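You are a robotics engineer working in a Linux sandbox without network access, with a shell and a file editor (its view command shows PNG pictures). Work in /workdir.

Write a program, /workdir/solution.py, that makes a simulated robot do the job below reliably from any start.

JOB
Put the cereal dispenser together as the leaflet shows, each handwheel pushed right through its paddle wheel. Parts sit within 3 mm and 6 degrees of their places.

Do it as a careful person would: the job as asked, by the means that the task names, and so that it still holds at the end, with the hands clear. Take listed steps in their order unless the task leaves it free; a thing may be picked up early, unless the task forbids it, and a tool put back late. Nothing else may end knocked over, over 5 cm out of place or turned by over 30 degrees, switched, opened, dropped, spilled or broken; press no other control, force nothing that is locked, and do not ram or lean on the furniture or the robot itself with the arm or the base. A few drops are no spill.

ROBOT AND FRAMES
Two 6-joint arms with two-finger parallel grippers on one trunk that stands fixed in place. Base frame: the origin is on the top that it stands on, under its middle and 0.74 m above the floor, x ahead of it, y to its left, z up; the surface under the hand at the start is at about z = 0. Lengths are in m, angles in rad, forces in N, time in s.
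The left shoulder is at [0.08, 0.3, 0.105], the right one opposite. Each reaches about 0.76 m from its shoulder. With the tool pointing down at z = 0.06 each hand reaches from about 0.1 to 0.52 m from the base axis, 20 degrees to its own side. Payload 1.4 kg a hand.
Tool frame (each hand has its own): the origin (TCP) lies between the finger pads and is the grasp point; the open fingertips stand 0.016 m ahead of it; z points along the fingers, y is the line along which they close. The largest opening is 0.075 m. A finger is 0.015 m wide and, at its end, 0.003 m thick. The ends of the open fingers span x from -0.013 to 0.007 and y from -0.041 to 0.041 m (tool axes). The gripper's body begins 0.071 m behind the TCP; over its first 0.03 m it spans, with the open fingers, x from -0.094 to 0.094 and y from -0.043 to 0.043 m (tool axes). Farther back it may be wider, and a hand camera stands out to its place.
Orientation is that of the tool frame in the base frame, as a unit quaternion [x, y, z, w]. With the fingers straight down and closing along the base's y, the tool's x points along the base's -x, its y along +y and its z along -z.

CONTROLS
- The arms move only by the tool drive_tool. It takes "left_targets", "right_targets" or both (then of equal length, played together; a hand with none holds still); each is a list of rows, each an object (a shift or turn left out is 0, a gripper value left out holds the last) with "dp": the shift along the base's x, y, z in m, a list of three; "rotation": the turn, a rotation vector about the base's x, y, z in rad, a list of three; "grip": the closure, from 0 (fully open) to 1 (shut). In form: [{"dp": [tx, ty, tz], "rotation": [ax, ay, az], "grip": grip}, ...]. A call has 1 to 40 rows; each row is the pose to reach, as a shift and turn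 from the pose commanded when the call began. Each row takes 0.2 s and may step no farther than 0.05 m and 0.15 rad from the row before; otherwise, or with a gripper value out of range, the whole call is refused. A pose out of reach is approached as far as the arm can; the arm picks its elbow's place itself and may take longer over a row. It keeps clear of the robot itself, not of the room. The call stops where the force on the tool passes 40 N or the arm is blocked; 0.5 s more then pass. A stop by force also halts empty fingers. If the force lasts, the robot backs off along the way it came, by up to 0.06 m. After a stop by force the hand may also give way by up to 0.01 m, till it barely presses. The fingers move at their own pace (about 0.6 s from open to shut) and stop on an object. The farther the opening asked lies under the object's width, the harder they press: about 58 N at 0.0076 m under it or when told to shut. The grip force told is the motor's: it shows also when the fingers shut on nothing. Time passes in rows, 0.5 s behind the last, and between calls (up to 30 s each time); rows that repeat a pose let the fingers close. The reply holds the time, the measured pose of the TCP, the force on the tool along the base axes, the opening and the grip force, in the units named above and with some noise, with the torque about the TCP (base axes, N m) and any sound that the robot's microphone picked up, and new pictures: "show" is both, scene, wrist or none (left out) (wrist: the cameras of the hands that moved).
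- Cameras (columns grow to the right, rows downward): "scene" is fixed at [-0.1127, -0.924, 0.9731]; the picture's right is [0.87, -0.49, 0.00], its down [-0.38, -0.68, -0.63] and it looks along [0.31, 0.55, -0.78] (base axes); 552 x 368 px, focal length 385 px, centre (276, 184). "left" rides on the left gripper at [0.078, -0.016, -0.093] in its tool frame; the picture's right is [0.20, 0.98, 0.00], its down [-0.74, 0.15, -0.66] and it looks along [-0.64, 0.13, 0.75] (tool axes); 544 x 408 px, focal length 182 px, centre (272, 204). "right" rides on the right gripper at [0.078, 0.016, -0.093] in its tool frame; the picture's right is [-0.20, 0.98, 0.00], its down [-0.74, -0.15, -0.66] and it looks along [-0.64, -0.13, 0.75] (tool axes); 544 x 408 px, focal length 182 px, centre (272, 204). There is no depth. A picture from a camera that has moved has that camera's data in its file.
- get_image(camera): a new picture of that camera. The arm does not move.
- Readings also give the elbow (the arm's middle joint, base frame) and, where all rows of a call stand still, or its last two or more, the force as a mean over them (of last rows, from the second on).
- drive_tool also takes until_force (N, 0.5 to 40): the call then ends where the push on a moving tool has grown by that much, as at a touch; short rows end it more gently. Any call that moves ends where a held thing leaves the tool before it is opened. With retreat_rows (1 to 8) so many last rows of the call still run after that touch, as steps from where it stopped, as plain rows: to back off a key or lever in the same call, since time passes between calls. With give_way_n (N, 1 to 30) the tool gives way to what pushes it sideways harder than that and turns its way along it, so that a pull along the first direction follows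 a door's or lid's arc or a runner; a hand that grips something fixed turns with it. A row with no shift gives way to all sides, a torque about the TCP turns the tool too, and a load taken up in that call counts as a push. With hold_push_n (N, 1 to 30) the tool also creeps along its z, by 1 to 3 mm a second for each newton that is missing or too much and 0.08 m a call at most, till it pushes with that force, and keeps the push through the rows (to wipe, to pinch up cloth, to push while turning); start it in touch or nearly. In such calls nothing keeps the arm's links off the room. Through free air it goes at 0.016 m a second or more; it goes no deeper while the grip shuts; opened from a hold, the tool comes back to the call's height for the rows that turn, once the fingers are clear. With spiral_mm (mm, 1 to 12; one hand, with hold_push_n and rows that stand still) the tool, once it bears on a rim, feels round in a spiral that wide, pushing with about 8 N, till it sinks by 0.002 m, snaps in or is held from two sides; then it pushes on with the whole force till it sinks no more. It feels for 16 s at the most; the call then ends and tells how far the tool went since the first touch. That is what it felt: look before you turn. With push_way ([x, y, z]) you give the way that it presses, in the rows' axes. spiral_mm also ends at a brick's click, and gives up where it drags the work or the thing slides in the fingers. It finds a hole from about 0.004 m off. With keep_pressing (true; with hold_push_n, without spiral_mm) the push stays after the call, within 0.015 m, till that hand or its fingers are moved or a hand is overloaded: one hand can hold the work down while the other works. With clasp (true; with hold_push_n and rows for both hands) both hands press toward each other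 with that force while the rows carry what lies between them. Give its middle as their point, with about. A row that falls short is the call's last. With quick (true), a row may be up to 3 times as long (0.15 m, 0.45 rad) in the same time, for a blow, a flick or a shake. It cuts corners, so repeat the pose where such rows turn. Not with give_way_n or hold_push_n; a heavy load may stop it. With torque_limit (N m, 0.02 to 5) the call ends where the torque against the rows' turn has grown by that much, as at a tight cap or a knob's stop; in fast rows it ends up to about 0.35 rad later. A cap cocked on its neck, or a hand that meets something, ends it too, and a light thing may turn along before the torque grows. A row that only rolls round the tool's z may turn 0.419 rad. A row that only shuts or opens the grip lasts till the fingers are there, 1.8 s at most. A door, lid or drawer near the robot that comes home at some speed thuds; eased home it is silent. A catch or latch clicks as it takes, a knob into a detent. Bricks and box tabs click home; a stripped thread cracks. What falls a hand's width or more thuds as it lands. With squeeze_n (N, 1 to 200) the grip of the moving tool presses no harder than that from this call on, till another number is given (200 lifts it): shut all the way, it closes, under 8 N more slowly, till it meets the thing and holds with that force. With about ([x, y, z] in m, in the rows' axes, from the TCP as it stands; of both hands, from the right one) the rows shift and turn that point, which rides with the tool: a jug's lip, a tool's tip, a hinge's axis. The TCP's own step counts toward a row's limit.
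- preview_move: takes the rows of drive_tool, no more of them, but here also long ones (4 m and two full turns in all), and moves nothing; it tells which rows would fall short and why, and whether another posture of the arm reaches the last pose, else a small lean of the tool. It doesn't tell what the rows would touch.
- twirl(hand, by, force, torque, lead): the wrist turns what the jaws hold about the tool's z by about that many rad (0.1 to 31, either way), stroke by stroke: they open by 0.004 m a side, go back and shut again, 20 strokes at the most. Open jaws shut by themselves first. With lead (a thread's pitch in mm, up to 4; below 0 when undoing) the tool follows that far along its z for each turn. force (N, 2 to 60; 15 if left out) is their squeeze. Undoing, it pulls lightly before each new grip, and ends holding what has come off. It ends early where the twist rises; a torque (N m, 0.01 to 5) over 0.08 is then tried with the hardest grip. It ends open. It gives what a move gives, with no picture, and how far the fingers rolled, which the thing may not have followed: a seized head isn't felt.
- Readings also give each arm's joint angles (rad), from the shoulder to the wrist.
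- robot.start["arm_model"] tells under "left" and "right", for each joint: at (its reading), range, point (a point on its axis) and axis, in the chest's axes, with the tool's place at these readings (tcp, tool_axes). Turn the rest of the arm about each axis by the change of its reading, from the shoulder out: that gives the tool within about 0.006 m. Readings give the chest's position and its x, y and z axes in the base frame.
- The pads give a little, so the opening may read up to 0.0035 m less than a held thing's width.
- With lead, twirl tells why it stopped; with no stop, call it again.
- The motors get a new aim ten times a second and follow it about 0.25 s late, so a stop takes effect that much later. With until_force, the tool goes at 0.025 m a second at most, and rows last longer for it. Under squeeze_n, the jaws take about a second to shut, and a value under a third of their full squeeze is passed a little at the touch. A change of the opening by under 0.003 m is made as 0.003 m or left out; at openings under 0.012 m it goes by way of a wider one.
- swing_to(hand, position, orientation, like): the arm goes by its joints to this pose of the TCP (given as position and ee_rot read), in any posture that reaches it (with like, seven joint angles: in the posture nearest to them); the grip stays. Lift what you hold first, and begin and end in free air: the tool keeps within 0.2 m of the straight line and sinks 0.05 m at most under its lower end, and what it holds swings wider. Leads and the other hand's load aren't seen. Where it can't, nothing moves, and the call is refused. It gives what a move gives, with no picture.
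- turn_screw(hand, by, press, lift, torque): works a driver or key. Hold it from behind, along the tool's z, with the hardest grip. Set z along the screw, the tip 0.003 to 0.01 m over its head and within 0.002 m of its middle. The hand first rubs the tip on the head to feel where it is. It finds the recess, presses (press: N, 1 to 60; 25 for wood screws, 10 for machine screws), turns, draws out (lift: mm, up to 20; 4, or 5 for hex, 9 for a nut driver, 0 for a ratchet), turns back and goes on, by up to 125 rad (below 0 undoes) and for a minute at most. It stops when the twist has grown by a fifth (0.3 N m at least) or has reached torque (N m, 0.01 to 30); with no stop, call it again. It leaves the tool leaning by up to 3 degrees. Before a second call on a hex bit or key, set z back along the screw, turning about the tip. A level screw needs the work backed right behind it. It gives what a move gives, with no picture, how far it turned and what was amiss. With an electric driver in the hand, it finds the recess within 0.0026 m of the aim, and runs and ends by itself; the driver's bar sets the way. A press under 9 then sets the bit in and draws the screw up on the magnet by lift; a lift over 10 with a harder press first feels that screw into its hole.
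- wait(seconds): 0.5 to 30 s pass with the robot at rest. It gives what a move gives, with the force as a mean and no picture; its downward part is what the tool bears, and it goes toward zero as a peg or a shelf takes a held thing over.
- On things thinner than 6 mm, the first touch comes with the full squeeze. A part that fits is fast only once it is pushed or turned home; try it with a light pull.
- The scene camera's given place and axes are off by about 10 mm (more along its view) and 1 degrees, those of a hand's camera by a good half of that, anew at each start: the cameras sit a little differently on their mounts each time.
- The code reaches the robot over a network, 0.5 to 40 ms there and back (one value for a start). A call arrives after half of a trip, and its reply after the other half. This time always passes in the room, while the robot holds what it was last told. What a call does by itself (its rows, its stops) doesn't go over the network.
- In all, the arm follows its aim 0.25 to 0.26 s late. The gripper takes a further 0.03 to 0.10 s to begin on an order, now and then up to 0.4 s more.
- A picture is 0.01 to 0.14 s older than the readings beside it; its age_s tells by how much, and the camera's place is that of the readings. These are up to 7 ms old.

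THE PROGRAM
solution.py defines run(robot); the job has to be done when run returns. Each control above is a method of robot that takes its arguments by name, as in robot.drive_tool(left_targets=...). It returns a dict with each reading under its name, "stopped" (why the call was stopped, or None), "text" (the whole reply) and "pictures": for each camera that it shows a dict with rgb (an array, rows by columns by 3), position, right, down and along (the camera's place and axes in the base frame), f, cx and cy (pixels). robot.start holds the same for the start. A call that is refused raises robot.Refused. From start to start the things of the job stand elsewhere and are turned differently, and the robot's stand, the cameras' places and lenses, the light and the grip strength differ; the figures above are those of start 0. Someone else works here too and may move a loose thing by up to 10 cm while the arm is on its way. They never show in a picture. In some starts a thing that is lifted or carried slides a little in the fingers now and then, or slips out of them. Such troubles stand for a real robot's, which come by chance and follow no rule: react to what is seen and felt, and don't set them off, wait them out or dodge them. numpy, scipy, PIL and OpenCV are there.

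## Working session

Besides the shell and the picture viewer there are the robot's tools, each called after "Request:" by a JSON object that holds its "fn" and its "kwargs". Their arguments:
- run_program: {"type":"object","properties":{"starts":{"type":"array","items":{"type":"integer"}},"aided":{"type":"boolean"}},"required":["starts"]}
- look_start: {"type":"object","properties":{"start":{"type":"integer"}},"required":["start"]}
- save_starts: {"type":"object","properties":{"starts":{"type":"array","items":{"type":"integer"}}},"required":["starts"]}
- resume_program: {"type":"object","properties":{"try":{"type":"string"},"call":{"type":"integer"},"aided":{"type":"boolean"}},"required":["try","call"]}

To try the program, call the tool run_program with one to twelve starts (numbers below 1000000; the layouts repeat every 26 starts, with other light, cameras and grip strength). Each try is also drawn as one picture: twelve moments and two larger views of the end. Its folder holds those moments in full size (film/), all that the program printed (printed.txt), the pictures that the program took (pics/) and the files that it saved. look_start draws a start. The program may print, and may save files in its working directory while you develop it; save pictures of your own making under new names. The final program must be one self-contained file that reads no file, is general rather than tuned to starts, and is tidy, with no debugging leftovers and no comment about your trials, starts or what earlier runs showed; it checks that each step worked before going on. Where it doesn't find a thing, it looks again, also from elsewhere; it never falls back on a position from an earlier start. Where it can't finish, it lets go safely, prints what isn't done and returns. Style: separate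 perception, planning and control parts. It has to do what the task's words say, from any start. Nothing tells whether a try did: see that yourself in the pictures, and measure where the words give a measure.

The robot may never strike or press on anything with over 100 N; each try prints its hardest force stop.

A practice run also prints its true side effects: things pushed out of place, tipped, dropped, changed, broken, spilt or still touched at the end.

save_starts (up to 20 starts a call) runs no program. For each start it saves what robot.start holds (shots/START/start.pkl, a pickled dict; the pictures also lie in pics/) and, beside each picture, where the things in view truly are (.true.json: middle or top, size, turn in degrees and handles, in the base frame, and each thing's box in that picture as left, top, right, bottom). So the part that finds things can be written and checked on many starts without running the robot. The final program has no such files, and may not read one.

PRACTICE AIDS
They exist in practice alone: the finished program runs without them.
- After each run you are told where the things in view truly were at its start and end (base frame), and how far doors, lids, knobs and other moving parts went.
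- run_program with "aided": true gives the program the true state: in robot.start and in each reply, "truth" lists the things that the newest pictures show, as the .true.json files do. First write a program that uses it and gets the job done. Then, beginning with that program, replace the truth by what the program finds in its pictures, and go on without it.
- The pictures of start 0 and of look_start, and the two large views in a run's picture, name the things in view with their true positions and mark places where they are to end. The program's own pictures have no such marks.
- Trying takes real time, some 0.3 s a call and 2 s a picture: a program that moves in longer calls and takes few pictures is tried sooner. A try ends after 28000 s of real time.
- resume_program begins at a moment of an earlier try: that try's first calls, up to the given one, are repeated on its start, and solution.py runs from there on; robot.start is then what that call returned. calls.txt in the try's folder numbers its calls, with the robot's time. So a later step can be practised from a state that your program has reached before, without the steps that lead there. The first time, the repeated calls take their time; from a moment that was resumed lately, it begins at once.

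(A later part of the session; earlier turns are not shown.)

```bash
cd /workdir; cat src/p_job.py src/n_handle.py
```

```text
# ======================================================================================
# The job: looking round, moving one part after the other, and coping with troubles
# ======================================================================================

SURVEY = {"left": (-55, -10), "right": (65, 25, -25, -70)}
WHOLE_TABLE = np.mgrid[0.1:0.5:0.1, -0.7:0.31:0.1, 0:1].reshape(3, -1).T
MOST_STEPS, DOUBTFUL = 70, 0.95


class Job:
    def __init__(self, robot):
        self.world = World(robot.start)
        self.eyes = Eyes(robot, self.world)
        self.hands = {name: Hand(robot, self.world, self.eyes, name) for name in SIDES}
        self.planner = None
        for camera in ("scene", "left", "right"):
            self.eyes.study(camera, robot.start["pictures"][camera])

    def survey(self):
        for hand in self.hands.values():
            hand.rise()
        for name, azimuths in SURVEY.items():
            for k, azimuth in enumerate(azimuths):
                lookout = tool_pose(name, posture(name, azimuth * DEG, np.array(0.17), np.array(0.205), 20 * DEG))
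                self.hands[name].go(lookout, WIDEST * (1 - k % 2 * 0.6))
                self.hands[name].look()
            self.hands[name].park()
        self.eyes.look("scene")
        self.search()
        self.world.drop_spares()
        self.world.rests = [(part.pose() @ at(0, 28, -7), (16, 7, 10)) for part in self.world.known() if "handwheel" in part.name]
        self.planner = Planner(self.world)

    def look_from(self, candidates, visited, watched=()):
        """Looks from the first of the lookouts that a hand gets to."""
        for _, name, pose in candidates[:3]:
            visited.append((name, pose))
            with suppress(Trouble):
                self.hands[other(name)].park()
                self.hands[name].go(pose, WIDEST)
                return self.hands[name].look(watched).fits
        return {}

    def search(self):
        """Looks from one place after another for the parts whose places are not known."""
        visited = []
        for count in range(1, 15):
            if not self.world.missing():
                break
            lost = [part.middle() * [1, 1, 0] for part in self.world.missing() if part.sightings]
            self.look_from(lookouts(self.world, np.array(lost) if lost and count % 5 else WHOLE_TABLE, visited), visited)
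            if count % 4 == 0:
                self.eyes.look("scene")

    def inspect(self, seats, visited):
        """Looks at seated parts from where they show best. Tells which of them showed."""
        parts = [seat.part for seat in seats]
        near = lookouts(self.world, np.array([part.middle() for part in parts]), visited)[:40]
        shown = lambda entry: entry[0] * np.minimum(self.eyes.would_show(*entry[1:], parts), 120).sum()
        return set(self.look_from(sorted(near, key=shown, reverse=True), visited, parts))

    def verify(self, seat, shown):
        """Looks again at a part that did not show in its seat, or seemed to be off it, and reopens the seat if it is."""
        part, visited = seat.part, []
        for _ in range(3):
            if shown and (seat.fault() < DOUBTFUL or len(visited) > 1):
                break
            shown = part in self.inspect([seat], visited)
        if not shown and part.misses > 2:
            part.lose()
            raise Change(f"the {part.name} is not in its place")
        if seat.fault() > DOUBTFUL and part.times_moved < MOST_MOVES:
            part.unseat()
            raise Change(f"the {part.name} does not sit right")

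    def carry_out(self, move):
        hand, part, hold = self.hands[move.put.hand], move.part, move.take
        self.hands[other(hand.name)].park()
        try:
            if not part.held():
                hand.take(part, move.take)
            hold = move.put
            put = move.put if part is self.planner.stand else self.planner.as_held(move)
            if put is None:
                raise Trouble(f"the {part.name} cannot be put there as it is held")
            part.relabel(put.tool @ part.local, put.place.pose)
            shown = hand.put(part, put, move.seat)
        except Change:
            raise
        except Trouble:
            self.world.setbacks.append(hold)
            raise
        part.times_moved += 1
        if move.seat:
            self.verify(move.seat, shown)

    def recover(self):
        """After a trouble, finds out whether the hands still have what they held."""
        for part in self.world.held():
            hand = self.hands[part.parent.hand]
            hand.look([part])
            hand.look([part])
            if hand.has_lost(part):
                part.lose()
            elif part is self.planner.stand:
                with suppress(Trouble):
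                    hand.let_go(part, None)
        self.eyes.look("scene")

    def last_check(self):
        """Looks over the whole dispenser, and again at each part on its outside that seems to have shifted."""
        seats, visited, shown = self.planner.seats, [], set()
        for _ in range(3):
            shown |= self.inspect([seat for seat in seats if seat.part not in shown and seat.part.name != "paddle wheel"] or seats, visited)
        for seat in seats:
            if "lid" in seat.part.name or "handwheel" in seat.part.name:
                self.verify(seat, seat.part in shown)

    def step(self):
        """Does the next thing that is to be done. Tells whether there was one."""
        if not self.world.held():
            self.search()
        if not self.planner.open_seats():
            self.last_check()
            return False
        move = self.planner.next_move()
        if move is None:
            raise DeadEnd(f"the hands find no way to put the {self.planner.open_seats()[0].part.name} in")
        self.carry_out(move)
        return True

    def assemble(self):
        self.survey()
        for _ in range(MOST_STEPS):
            try:
                if not self.step():
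                    return
            except Trouble as trouble:
                print(f"Trying again, as {trouble}.")
                self.recover()
        raise DeadEnd("too many attempts have failed")

    def finish(self):
        """Lays down what is still held, takes the hands away and tells what is not done."""
        for _ in range(3):
            for part in self.world.held():
                move = next(filter(self.planner.has_routes, self.planner.lay_down(part)), None)
                if move:
                    with suppress(Trouble):
                        self.carry_out(move)
        for hand in self.hands.values():
            with suppress(Trouble):
                hand.park()
        if self.planner is None:
            print("Not done: nothing has been put together.")
            return
        undone = [seat.part.name for seat in self.planner.seats if not seat.taken() or seat.fault() > 1]
        print(f"Not done, or not in its place: {', '.join(undone)}." if undone else "The dispenser is put together.")


def run(robot):
    job = Job(robot)
    try:
        job.assemble()
    except (DeadEnd, Trouble) as reason:
        print(f"Stopping, as {reason}.")
    finally:
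        job.finish()


# ======================================================================================
# Control: taking a part, putting it in its place and checking that it is there
# ======================================================================================

PRESS = 2.5 * MM


class Hand:
    """One arm, guided by the eyes."""

    def __init__(self, robot, world, eyes, name):
        self.world, self.eyes, self.name = world, eyes, name
        self.arm, self.tool = Arm(robot, world, name), world.tools[name]
        self.gripped = None

    def look(self, watched=()):
        return self.eyes.look(self.name, watched)

    def body(self, opening=0.0):
        """The arm, with what it holds, in the room as it is now."""
        idle = self.world.tools[other(self.name)]
        room = Room(self.world.layout(), self.world.rests + arm_boxes(idle.hand, idle.joints()))
        load = [carry(part.local, part.kind.skin) for part in self.world.known() if part.parent is self.tool]
        return Body(self.tool, room, max(opening, self.tool.opening), *load)

    def go(self, goal, grip=None, settle=False, short=0.0):
        """Goes to a tool pose, or stops that far short of it. Tells whether there was a way to go."""
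        body = self.body(grip or 0.0)
        path = Route(body, self.tool.joints(), joints_for(self.name, goal)).find()
        if path is None:
            raise Trouble(f"the {self.name} arm finds no clear way")
        path = dense(path, 0.01)
        count = np.flatnonzero(apart(tool_pose(self.name, path), goal) >= short).max(initial=0)
        if count:
            self.arm.travel(path[:count + 1], body, grip, settle)
        return count > 0

    def park(self):
        if np.abs(self.tool.joints() - PARKED[self.name]).max() > 8 * DEG:
            self.go(tool_pose(self.name, PARKED[self.name]))

    def rise(self):
        """Goes straight up from the start, over everything that stands on the table."""
        start = self.tool.pose()
        outward = unit((start[:3, 3] - arm_root(self.name)) * [1, 1, 0])
        pitched = rot_exp(np.cross(outward, UP) * 22 * DEG) @ start[:3, :3]
        poses = np.array([start, shifted(start, 0.015 * UP), frame(start[:3, 3] + 0.1 * UP - 0.04 * outward, pitched)])
        self.arm.travel(joints_for(self.name, poses), self.body())

    def withdraw(self, shift):
        self.arm.glide([shifted(self.tool.pose(), shift)], step=5 * MM, tail=3, free=False)

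    def confirm(self, part, expected):
        """Makes sure that a part still lies where the plan has it. Tells whether it showed."""
        sight = self.look([part])
        if part.misses or not part.known:
            raise Change(f"the {part.name} is not where it was")
        part.relabel(part.pose(), expected)
        if apart(part.pose(), expected) > 0.012 or angle_between(part.pose(), expected) > 10 * DEG:
            raise Change(f"the {part.name} has moved")
        return part in sight.fits

    def approach(self, part, hold):
        """Brings the open hand over a part, with a look from a safe distance on the way."""
        relative = inverse(hold.place.pose) @ hold.tool
        hover = lambda: shifted(part.pose() @ relative, hold.back)
        if self.go(hover(), hold.grasp.opening, short=0.08):
            self.confirm(part, hold.place.pose)
        self.go(hover(), hold.grasp.opening, settle=True)
        for _ in range(3):
            if not self.confirm(part, hold.place.pose):
                raise Trouble(f"the {part.name} does not show from above")
            if apart(self.tool.pose(), hover()) < 6 * MM:
                break
            self.arm.glide([hover()])
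        return hover(), part.pose() @ relative

    def take(self, part, hold):
        hover, target = self.approach(part, hold)
        self.arm.glide([hover, target], step=5 * MM)
        if apart(self.tool.pose(), target) > 1.5 * MM:
            self.arm.glide([target])
        self.arm.grip(0.0)
        if abs(self.tool.opening + 1.2 * MM - hold.grasp.width) > 4 * MM:
            self.arm.grip(hold.grasp.opening)
            self.withdraw(hold.back)
            raise Trouble(f"the fingers did not close on the {part.name} as they should")
        variants = part.kind.symmetries @ hold.grasp.pose
        actual = inverse(part.pose()) @ self.tool.pose()
        nominal = variants[np.argmin(angle_between(variants, actual) + 10 * apart(variants, actual))]
        grasp = nudged(nominal, offset(nominal, actual) * [1, 0, 1, 0, 1, 0])
        part.put(self.tool, inverse(grasp), spread((2, 0.7, 2), (1.5, 3, 1.5)))
        part.grasp, self.gripped = hold.grasp, self.tool.opening
        self.withdraw(hold.place.way)
        self.watch_held(part)

    def watch_held(self, part, supports=()):
        """Sees how a part sits in the fingers now."""
        part.loosen(spread((0.5, 0.2, 0.5), (0.3, 0.6, 0.3)))
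        self.look([part, *supports])
        if part.misses == 1:
            self.look([part, *supports])
        if self.has_lost(part):
            raise Change(f"the {part.name} has slipped out of the fingers")

    def has_lost(self, part):
        return self.tool.opening < self.gripped - 5 * MM or (part.misses > 1 and self.tool.opening < 0.5 * self.gripped + 0.3 * MM)

    def carry_near(self, part, place):
        """Carries a part toward its place, and makes sure from a safe distance that nothing has moved there."""
        supports = [(support, support.pose()) for support in place.supports]
        if self.go(shifted(place.pose, place.way) @ inverse(part.local), short=0.11):
            self.eyes.look("scene")
            self.watch_held(part, place.supports)
        if any(not support.known or apart(support.pose(), pose) > 0.015 for support, pose in supports):
            raise Change("the stand has moved")

    def vantage(self, part, seat):
        """A tool pose near the front of a seat from which its supports show past the held part."""
        front, body = seat.pose_at(norm(seat.way)) @ inverse(part.local), self.body()
        poses = shifted(front, np.mgrid[-0.06:0.07:0.03, -0.06:0.07:0.03, 0.02:0.06:0.03].reshape(3, -1).T)
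        q = joints_for(self.name, poses)
        poses = poses[(body.spare(q) > 0.1) & (body.clearance(q) > 0.02)]
        merits = [min(self.eyes.would_show(self.name, pose, seat.place().supports).sum(), 200) - 1500 * apart(pose, front) for pose in poses]
        for pose in poses[np.argsort(merits)[::-1]]:
            if Route(body, *joints_for(self.name, np.array([pose, front]))).is_straight(0.01):
                return pose
        return front

    def align(self, part, seat):
        """Brings a held part right in front of its seat, looking and correcting in turn."""
        ready = seat.depth + 3 * MM
        for _ in range(4):
            for _ in range(3):
                self.arm.glide([seat.pose_at(ready) @ inverse(part.local)])
                across, along = seat.misfit(ready)
                if across < 1.0 * MM and abs(along) < 2 * MM:
                    break
            self.watch_held(part, seat.place().supports)
            if seat.misfit(ready)[0] < 1.2 * MM:
                return
        if seat.misfit(ready)[0] > 3 * MM:
            raise Trouble(f"the {part.name} does not come in line with its place")

    def press(self, part, seat, gap, slack):
        """Moves a held part on till that gap is left, feeling round where it bears on a rim. Tells if it got there."""
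        target = lambda: seat.pose_at(gap - PRESS * (gap == 0)) @ inverse(part.local)
        self.arm.glide([target()], step=2 * MM, tail=5, free=False)
        for radius in (2 * MM, 3.5 * MM, 5 * MM) if seat.firm else ():
            if seat.misfit(gap)[1] < 0.8 * slack:
                break
            self.arm.circle(target(), seat.direction(), radius)
        self.watch_held(part, seat.place().supports)
        return seat.misfit(gap)[1] < slack

    def insert(self, part, seat):
        front = lambda: seat.pose_at(norm(seat.way)) @ inverse(part.local)
        self.go(self.vantage(part, seat))
        self.watch_held(part, seat.place().supports)
        self.go(front(), settle=True)
        for _ in range(3):
            self.align(part, seat)
            if all(self.press(part, seat, *stage) for stage in seat.stages()):
                return
            self.withdraw((seat.depth + 3 * MM - seat.misfit(0.0)[1]) * seat.direction())
        self.arm.glide([front()], tail=3)
        raise Trouble(f"the {part.name} does not go in")

    def set_down(self, part, place):
        tool = lambda shift: shifted(place.pose, shift) @ inverse(part.local)
        self.go(tool(place.way))
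        self.watch_held(part)
        self.arm.glide([tool(place.way / 3), tool(-1.5 * MM * UP)], tail=4, free=False)

    def slide(self, part, place):
        """Draws a heavy part over the table."""
        start = level(part.pose(), part.kind)
        count = int(max(apart(start, place.pose), part.kind.radius * angle_between(start, place.pose)) / 0.01) + 1
        self.arm.haul([blend(start, place.pose, k / count) @ inverse(start) @ self.tool.pose() for k in range(1, count + 1)])
        part.loosen(spread((3, 1, 3), (2, 6, 2)))
        self.watch_held(part)

    def let_go(self, part, seat):
        self.arm.relax()
        self.arm.grip(part.grasp.release())
        if seat:
            part.put(seat.support.part, seat.local, seat.play)
        else:
            part.lay(level(part.pose(), part.kind), 5, 4)

    def put(self, part, hold, seat):
        """Brings a held part to its place and lets go. Tells whether it then showed."""
        if seat:
            self.carry_near(part, hold.place)
            self.insert(part, seat)
        elif hold.place.way.any():
            self.carry_near(part, hold.place)
            self.set_down(part, hold.place)
        else:
            self.slide(part, hold.place)
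        self.let_go(part, seat)
        self.withdraw(hold.back)
        return part in self.look([part]).fits


def level(pose, kind):
    """The resting pose nearest to a pose."""
    lies = np.concatenate([lie @ kind.symmetries for lie in kind.lies])
    lie = lies[np.argmax(lies[:, 2, :3] @ pose[2, :3])]
    turn = pose[:3, :3] @ lie[:3, :3].T
    flat = rot_z(np.arctan2(turn[1, 0] - turn[0, 1], turn[0, 0] + turn[1, 1]))
    return frame(np.r_[pose[:2, 3], lie[2, 3]], flat @ lie[:3, :3])
```

```bash
cd /workdir; cat src/f_world.py src/g_sight.py
```

```text
# ======================================================================================
# Perception: what is believed about the arms, the cameras and the parts (a Kalman filter)
# ======================================================================================

class Belief:
    """The joint covariance of the errors of everything that is estimated."""

    def __init__(self):
        self.covariance, self.members = np.zeros((0, 0)), []

    def enrol(self, member, deviations):
        start = len(self.covariance)
        self.covariance = np.pad(self.covariance, (0, len(deviations)))
        self.members.append(member)
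        slots = slice(start, len(self.covariance))
        self.covariance[slots, slots] = np.diag(deviations ** 2)
        return slots

    def change(self, slots, mapping, added):
        self.covariance[slots] = mapping @ self.covariance[slots]
        self.covariance[:, slots] = self.covariance[:, slots] @ mapping.T
        self.covariance[slots, slots] += added

    def doubt(self, twists, floor):
        return twists @ self.covariance @ twists.T + np.diag(floor ** 2)

    def learn(self, twists, fit, floor):
        weights, pull = fit.likelihood()
        gain = self.covariance @ twists.T @ np.linalg.inv(np.eye(6) + weights @ self.doubt(twists, floor))
        self.covariance -= gain @ weights @ twists @ self.covariance
        self.covariance = (self.covariance + self.covariance.T) / 2
        change = gain @ pull
        for member in self.members:
            member.correct(change[member.slots])


class Node:
    """A pose that is estimated relative to its parent, or to the robot's base if it has none."""

    def __init__(self, belief, parent, local, deviations):
        self.belief, self.parent, self.local = belief, parent, local
        self.slots = belief.enrol(self, deviations)

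    def pose(self):
        return self.local if self.parent is None else self.parent.pose() @ self.local

    def twists(self):
        """The twist of this pose, in its own axes, for each of the belief's errors."""
        if self.parent is None:
            out = np.zeros((6, len(self.belief.covariance)))
        else:
            out = adjoint(inverse(self.local)) @ self.parent.twists()
        out[:, self.slots] += np.eye(6)
        return out

    def correct(self, change):
        self.local = nudged(self.local, change)

    def looseness(self, deviations):
        """The covariance of a doubt given in the parent's axes; what a tool holds turns about the fingers."""
        back = inverse(self.local)
        root = adjoint(back if isinstance(self.parent, Tool) else turned(back[:3, :3])) * deviations
        return root @ root.T

    def loosen(self, deviations, kept=1.0):
        self.belief.change(self.slots, kept * np.eye(6), self.looseness(deviations))

    def put(self, parent, local, deviations):
        self.parent, self.local = parent, local
        self.loosen(deviations, kept=0.0)


class Tool:
    """Where a tool truly is: its joints read wrong by a fixed part and by one that changes with posture."""

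    FIXED = np.array([1.5, 1.5, 1.5, 1.8, 1.8, 2.5]) * DEG
    CHANGING = np.array([0.2, 0.3, 0.3, 0.35, 0.35, 0.35]) * DEG

    def __init__(self, belief, hand, q, opening):
        self.belief, self.hand, self.q, self.opening = belief, hand, q, opening
        self.errors = np.zeros(12)
        self.slots = belief.enrol(self, np.r_[self.FIXED, self.CHANGING])

    def misreading(self):
        return self.errors[:6] + self.errors[6:]

    def joints(self):
        return self.q + self.misreading()

    def pose(self):
        return tool_pose(self.hand, self.joints())

    def spare(self, q):
        """The joints' room in a true posture; their stops go by the readings."""
        return joint_room(q - self.misreading())

    def twists(self):
        out = np.zeros((6, len(self.belief.covariance)))
        out[:, self.slots] = np.tile(jacobian(self.hand, self.joints(), self.pose()), 2)
        return out

    def correct(self, change):
        self.errors += change

    def moved(self, q, opening):
        kept = np.exp(-min(0.02, 4 * norm(q - self.q)) - norm(q - self.q) / 1.2)
        self.errors[6:] *= kept
        changing = slice(self.slots.start + 6, self.slots.stop)
        self.belief.change(changing, kept * np.eye(6), np.diag(self.CHANGING ** 2 * (1 - kept ** 2)))
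        self.q, self.opening = q, opening


class Part(Node):
    """A part of the dispenser. Its parent is the tool that holds it or the part that it sits on."""

    def __init__(self, belief, name, kind):
        super().__init__(belief, None, at(), np.zeros(6))
        self.name, self.kind, self.known = name, kind, False
        self.misses = self.sightings = self.credit = self.holes_seen = self.times_moved = 0
        self.grasp, self.fallen = None, False

    def held(self):
        return isinstance(self.parent, Tool)

    def middle(self):
        return carry(self.pose(), self.kind.middle)

    def lay(self, pose, shift, turn):
        """Believes the part to lie on the table, within that many millimetres and degrees."""
        self.put(None, pose, spread((shift, shift, 0.3), (0.3, 0.3, turn)))
        self.known, self.misses = True, 0

    def unseat(self):
        """Believes the part to hang loosely where it is."""
        self.put(None, self.pose(), spread(2, 2))

    def lose(self):
        """Believes the part to have fallen from where it was."""
        self.put(None, self.pose(), spread(50, 30))
        self.known, self.fallen = False, True

    def relabel(self, pose, wanted):
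        """Takes that one of its alike orientations which brings the pose nearest to the wanted one."""
        self.turn_axes(self.kind.symmetries[np.argmin(angle_between(pose @ self.kind.symmetries, wanted))])

    def turn_axes(self, turn):
        self.local = self.local @ turn
        self.belief.change(self.slots, adjoint(inverse(turn)), 0.0)

    def overlaps(self, other):
        points = carry(inverse(other.pose()) @ self.pose(), self.kind.skin)
        low, high = other.kind.skin.min(0) + 4 * MM, other.kind.skin.max(0) - 4 * MM
        return np.mean(np.all((points > low - [0, 0, 0.01]) & (points < high), 1)) > 0.12


def joints_read(reply, hand):
    """The posture as the motors read it; the tool's pose tells it more steadily than the joints' angles."""
    return joints_for(hand, frame(reply[hand + "_position"], Rotation.from_quat(reply[hand + "_ee_rot"]).as_matrix()))


SPARE_HOPPERS = 2


class World:
    """Everything that is believed. At first it has room for more hoppers than there are, as they are easily mistaken."""

    def __init__(self, start):
        self.belief = Belief()
        self.tools = {hand: Tool(self.belief, hand, joints_read(start, hand), start[hand + "_finger_gap"]) for hand in SIDES}
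        self.cameras = {"scene": Node(self.belief, None, View(start["pictures"]["scene"]).told_pose, spread((9, 9, 15), 1.0))}
        for hand, tool in self.tools.items():
            mount = inverse(tool.pose()) @ View(start["pictures"][hand]).told_pose
            self.cameras[hand] = Node(self.belief, tool, mount, spread((4.5, 4.5, 7), 0.55))
        chute, paddle, hopper = chute_kind(), paddle_kind(), hopper_kind()
        kinds = [("stand", stand_kind()), ("tray", tray_kind()), ("bridge", bridge_kind())]
        for colour in ("orange", "green"):
            kinds += [("chute", chute), ("paddle wheel", paddle), ("hopper", hopper),
                      (colour + " handwheel", handwheel_kind(colour)), (colour + " lid", lid_kind(colour))]
        self.parts = [Part(self.belief, name, kind) for name, kind in kinds + SPARE_HOPPERS * [("hopper", hopper)]]
        self.rests, self.setbacks = [], []

    def note(self, reply):
        for hand, tool in self.tools.items():
            tool.moved(joints_read(reply, hand), reply[hand + "_finger_gap"])

    def named(self, name):
        return [part for part in self.parts if part.name == name]

    def known(self):
        return [part for part in self.parts if part.known]

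    def held(self):
        return [part for part in self.parts if part.held()]

    def best_hoppers(self):
        return sorted(self.named("hopper"), key=lambda part: -part.credit * part.known)[:2]

    def drop_spares(self):
        self.parts = [part for part in self.parts if part.name != "hopper" or part in self.best_hoppers()]

    def missing(self):
        """The parts whose places are not known for sure."""
        parts = [part for part in self.parts if part.name != "hopper"] + self.best_hoppers()
        return [part for part in parts if not part.known or part.misses and part.parent is None or part.sightings < 1 + part.kind.shape.clear]

    def layout(self):
        return {part: part.pose() for part in self.known() if not part.held()}


# ======================================================================================
# Perception: following and finding the parts in a picture
# ======================================================================================

TABLE_LOW, TABLE_HIGH = np.array([-0.06, -0.95]), np.array([0.6, 0.47])
LEAFLET_X, LEAFLET_Y = 0.47, -0.25
FIT_FLOOR, FINGER_FLOOR = spread(0.2, 0.12), spread(0.5, 1.0)
STRAYS = {"held": [spread((3, 0.5, 3), (1.5, 5, 1.5)), spread((7, 1, 7), (4, 14, 4))],
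          "lying": [spread((3, 3, 0.3), (0.3, 0.3, 3)), spread((10, 10, 0.3), (0.3, 0.3, 10))],
          "seated": [spread(2, 3), spread(6, 8)]}
ENOUGH_SUPPORT = {"haze": 0.3, "steel": 0.33}


def open_table(spots):
    """Whether places on the table are clear of the robot's trunk and of where the leaflet stands."""
    behind = (spots[..., 0] > LEAFLET_X) & (spots[..., 1] > LEAFLET_Y)
    return np.all((spots > TABLE_LOW) & (spots < TABLE_HIGH), -1) & (norm(spots) > 0.07) & ~behind


def convincing(fit, strictness=1.0):
    enough = ENOUGH_SUPPORT.get(fit.shape.colour, 0.33) * strictness
    return fit.size >= 14 and fit.support >= enough


class Sight:
    """One picture, from the scene camera or a hand's."""

    def __init__(self, world, name, picture):
        self.world, self.name, self.view, self.camera = world, name, View(picture), world.cameras[name]
        self.tool = world.tools.get(name)
        self.fits = {}

    def seen(self, pose):
        return inverse(self.camera.pose()) @ pose

    def calibrate_mount(self):
        """Learns from the fingers' outline how the camera sits on its gripper; it is least sure along its view."""
        believed, fingers = self.camera.local, finger_shape(self.name, self.tool.opening)
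        held = [Screen(part.kind.shape, self.seen(part.pose())) for part in self.world.known() if part.parent is self.tool]
        deviation = np.sqrt(np.diag(self.world.belief.covariance)[self.camera.slots][2])
        tries = []
        for depth in (0, -1.8, 1.8) if deviation > 3 * MM else (0,):
            self.camera.local = believed @ frame(depth * deviation * UP)
            twists = self.tool.twists() - adjoint(self.camera.local) @ self.camera.twists()
            doubt = self.world.belief.doubt(twists, FINGER_FLOOR)
            tries.append((Fit(self.view, fingers, inverse(self.camera.local), doubt, held), self.camera.local, twists))
        fit, local, twists = max(tries, key=lambda entry: entry[0].evidence)
        self.camera.local = local if convincing(fit, 1.3) else believed
        if convincing(fit, 1.3):
            self.world.belief.learn(twists, fit, FINGER_FLOOR)
        return fit

    def mask_robot(self, cell=4):
        view, balls = self.view, []
        for hand, tool in self.world.tools.items():
            centres, radii = arm_balls(hand, tool.joints(), tool.opening)
            balls += list(np.c_[centres, radii + 9 * MM][-len(LINK_RADII) if hand == self.name else 0:])
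            balls += [np.r_[arm_chain(hand, tool.joints())[0][1], 0.075], np.r_[arm_root(hand) - 0.06 * UP, 0.055]]
        centres, radii = carry(self.seen(at()), np.array(balls)[:, :3]), np.array(balls)[:, 3]
        rays = unit(view.rays(np.mgrid[0:view.size[0]:cell, 0:view.size[1]:cell].T + cell / 2)).astype(np.float32)
        along = rays @ centres.T.astype(np.float32)
        touched = (along > 0) & (along ** 2 > norm(centres) ** 2 - radii ** 2) & (norm(centres) > 1.05 * radii)
        depths = np.where(touched, along * rays[..., 2:], 9.0).min(-1).astype(np.float32)
        depths = cv2.resize(depths, view.size, interpolation=cv2.INTER_NEAREST)
        if self.tool:
            gripper = np.zeros(depths.shape, np.uint8)
            view.paint(gripper, carry(inverse(self.camera.local), finger_shape(self.name, self.tool.opening).triangles), 1)
            depths[cv2.dilate(gripper, np.ones((3, 3), np.uint8)) > 0] = 0
        view.cover_with(depths)

    def in_view(self, part):
        """Roughly how many pixels across the part looks, or 0 if it is out of the picture."""
        middle = carry(self.seen(part.pose()), part.kind.middle)
        slack = np.arcsin(min(part.kind.radius / norm(middle), 1))
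        inside = np.all(np.arctan2(np.abs(middle[:2]), middle[2]) < np.arctan(self.view.size / 2 / self.view.f) + slack)
        return 2 * self.view.f * slack * inside

    def screens(self, part):
        mine = carry(self.seen(part.pose()), part.kind.middle)
        found = []
        for other in self.world.known():
            pose = self.seen(other.pose())
            middle = carry(pose, other.kind.middle)
            gap = norm(unit(middle) - unit(mine)) - other.kind.radius / norm(middle) - part.kind.radius / norm(mine)
            if other is not part and gap < 0.1 and not (other.kind.shape.clear and other.kind is part.kind):
                found.append(Screen(other.kind.shape, pose))
        return found

    def errors(self, part):
        """The twist of a part against the camera for each of the belief's errors."""
        return part.twists() - adjoint(inverse(self.seen(part.pose()))) @ self.camera.twists()

    def fit(self, part, stray=np.zeros(6), aligned=False):
        doubt = self.world.belief.doubt(self.errors(part), FIT_FLOOR) + part.looseness(stray)
        return Fit(self.view, part.kind.shape, self.seen(part.pose()), doubt, self.screens(part), aligned)

    def learn(self, part, fit):
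        self.world.belief.learn(self.errors(part), fit, FIT_FLOOR)
        self.fits[part], part.misses = fit, 0
        part.sightings += 1
        part.credit += fit.evidence
        if part.name == "chute" and part.parent is None:
            self.check_holes(part)

    def check_holes(self, chute):
        """A chute looks alike from all four sides but for the holes in two of its walls."""
        pose = self.seen(chute.pose())
        screens = [Screen(chute.kind.shape, pose)] + self.screens(chute)
        for k, turn in enumerate(turns(rot_z, 4)):
            for face in (25.8, 29.1):
                spots = carry(pose @ turn, np.array([(x, face, HOLE_Z) for x in (0, -10, 10)]) * MM)
                pixels = self.view.pixels(np.r_[spots, carry(pose @ turn, np.array([(0, face, HOLE_Z + 10)]) * MM)])
                area = abs(np.linalg.det(pixels[2:] - pixels[0]))
                if area > 25 and self.view.shows(spots).all() and not any(screen.hides(spots).any() for screen in screens):
                    shades = self.view.sample(self.view.logs, pixels[:3])
                    contrast = min(norm(shades[0] - shades[1]), norm(shades[0] - shades[2]))
                    chute.holes_seen += (-1) ** k * (ramp(contrast, 0.04, 0.2) - 0.4) * min(area / 100, 2)
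        if chute.holes_seen < 0:
            chute.turn_axes(ACROSS)
            chute.holes_seen *= -1

    def follow(self, part, watched):
        """Corrects the belief by where the part shows. A watched one, or one that fits badly, may have moved."""
        fit = self.fit(part)
        plain = fit.size > 40 and fit.contour.share_seen > 0.45
        if watched or (plain and not convincing(fit, 1.15)):
            for stray in STRAYS["held" if part.held() else "lying" if part.parent is None else "seated"]:
                moved = self.fit(part, stray)
                if convincing(moved, 1.15) and moved.size > 30 and moved.evidence > max(fit.evidence, 0) * 1.12 + 3:
                    part.loosen(stray)
                    fit = self.fit(part)
        if convincing(fit):
            self.learn(part, fit)
        elif plain:
            part.misses += 1
            part.credit -= 0.2 * fit.size
        return fit

    def unexplained(self, colour, part):
        """The pixels of this colour that belong to neither the robot nor another known part."""
        taken = (self.view.cover < 0.25).astype(np.uint8)
        for other in self.world.known():
            if other is not part and other in self.fits and (other.kind is part.kind or not other.kind.shape.clear):
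                self.view.paint(taken, carry(self.seen(other.pose()), other.kind.shape.triangles), 1)
        taken = cv2.dilate(taken, np.ones((5, 5), np.uint8))
        return (self.view.colours[colour] > 0.5) & (taken == 0) & (self.view.cover > 8)

    def on_table(self, pixels, height):
        pose = self.camera.pose()
        rays = self.view.rays(pixels) @ pose[:3, :3].T
        return pose[:3, 3] + rays * ((height - pose[2, 3]) / np.minimum(rays[..., 2:], -1e-3))

    def seeds(self, part, colour, height):
        """Places at that height over the table where a patch of the colour shows."""
        mask = self.unexplained(colour, part)
        spots = self.on_table(np.c_[columns, rows], height)[:, :2]
        mask[rows, columns] = open_table(spots)
        scale = lambda spot: self.view.f / carry(self.seen(at()), spot)[..., 2].clip(0.05)
        if colour == "haze":
            grid = np.mgrid[0.08:0.57:0.045, -0.8:0.35:0.045, height:1:9].reshape(3, -1).T
            grid = grid[self.view.shows(carry(self.seen(at()), grid)) & (scale(grid) > 270) & open_table(grid[:, :2])]
            pixels = self.view.pixels(carry(self.seen(at()), grid))
            if not len(grid):
                return []
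            filled = self.view.sample(cv2.blur(mask.astype(np.float32), (21, 21)), pixels)
            return [grid[k] for k in np.argsort(-filled)[:24] if filled[k] > 0.25]
        _, _, stats, centres = cv2.connectedComponentsWithStats(mask.astype(np.uint8))
        spots = self.on_table(centres[1:], height)
        areas = stats[1:, cv2.CC_STAT_AREA] / scale(spots) ** 2
        fitting = (areas > 1e-4) & (areas < 6 * part.kind.radius ** 2) & (stats[1:, cv2.CC_STAT_AREA] > 15)
        return [spots[k] for k in np.argsort(-areas) if fitting[k]][:6]

    def guesses(self, part, lies):
        """Poses in which the part might lie by the patches of its colour, the likeliest first."""
        kind, ranked = part.kind, []
        step = np.clip(0.012 / kind.radius, 6 * DEG, 20 * DEG)
        for lie in lies:
            spun = lie @ kind.symmetries @ inverse(lie)
            period = 2 * np.pi / np.sum(spun[:, 2, 2] > 0.999)
            for colour, mark in kind.marks:
                mark = carry(lie, mark)
                for seed in self.seeds(part, colour, mark[2]):
                    distance = carry(self.seen(at()), seed)[2]
                    shifts = shift_grid(np.clip(self.view.f * min(0.5 * kind.radius, 0.03) / distance, 5, 40), 9)
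                    best = (0.0, None)
                    for yaw in np.arange(0, period - 1e-6, step):
                        pose = frame(seed - rot_z(yaw) @ mark, rot_z(yaw)) @ lie
                        contour = Contour(self.view, kind.shape, self.seen(pose), [], 50)
                        if contour.share_seen > 0.3 and len(contour.points) > 10:
                            scores = contour.likeness(shifts) / np.sqrt(contour.length.sum())
                            if scores.max() > best[0]:
                                pixel = self.view.pixels(carry(self.seen(at()), seed)) + shifts[scores.argmax()]
                                best = (scores.max(), shifted(pose, self.on_table(pixel, mark[2]) - seed))
                    if best[1] is not None:
                        ranked.append(best)
        return [pose for _, pose in sorted(ranked, key=lambda guess: -guess[0])]

    def find(self, part, lies):
        """Looks all over the picture for a part that is not where it was believed to be."""
        best, before = None, (part.parent, part.local, part.known, part.misses, self.world.belief.covariance.copy())
        others = [other for other in self.world.known() if other is not part and not other.held() and not other.misses]
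        for guess in self.guesses(part, lies)[:2 + len(lies)]:
            part.lay(guess, 8, 6)
            if not any(part.overlaps(other) or other.overlaps(part) for other in others):
                fit = self.fit(part, aligned=True)
                likely = convincing(fit, 1.2) and fit.contour.share_seen > 0.3
                if likely and open_table((self.camera.pose() @ fit.pose)[:2, 3]) and (best is None or fit.evidence > best[0].evidence):
                    best = (fit, guess)
        part.parent, part.local, part.known, part.misses, self.world.belief.covariance = before
        if best:
            part.lay(best[1], 100, 30)
            part.sightings = part.credit = part.holes_seen = 0
            self.learn(part, best[0])
        return best is not None


class Eyes:
    """Takes pictures and keeps the belief about the parts up to date."""

    def __init__(self, robot, world):
        self.robot, self.world, self.views = robot, world, {}

    def would_show(self, hand, tool, parts):
        """How much of each of these parts' edges a hand's camera would see from a tool pose."""
        mount = self.world.cameras[hand].local
        poses = {part: inverse(mount) @ (part.local if part.parent is self.world.tools[hand] else inverse(tool) @ part.pose())
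                 for part in self.world.known() if part.parent or part in parts}
        screens = {part: Screen(part.kind.shape, pose) for part, pose in poses.items()}
        return np.array([Contour(self.views[hand], part.kind.shape, poses[part],
                                 [screens[other] for other in screens if other is not part], 40).length.sum() for part in parts])

    def look(self, camera, watched=()):
        return self.study(camera, self.robot.get_image(camera=camera)["pictures"][camera], watched)

    def study(self, camera, picture, watched=()):
        sight = Sight(self.world, camera, picture)
        if sight.tool:
            sight.calibrate_mount()
        sight.mask_robot()
        self.views[camera] = sight.view
        faint = lambda part: part.kind.shape.colour in ENOUGH_SUPPORT
        for part in sorted(self.world.known(), key=lambda part: (part in watched, faint(part), -sight.in_view(part))):
            if sight.in_view(part) > 15 and (sight.tool or not part.kind.shape.clear):
                sight.follow(part, part in watched)
        absent = set()
        for part in sorted(self.world.parts, key=lambda part: (faint(part), not part.known)):
            if any(other.parent is part for other in sight.fits):
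                part.misses = 0
            astray = part.known and part.misses and part.parent is None and part not in sight.fits
            if (astray or not part.known) and (sight.tool or not part.kind.shape.clear):
                if part.kind in absent or not sight.find(part, part.kind.lies if part.fallen else part.kind.lies[:1]):
                    absent.add(part.kind)
                    part.known &= part.misses < 2
        return sight
```

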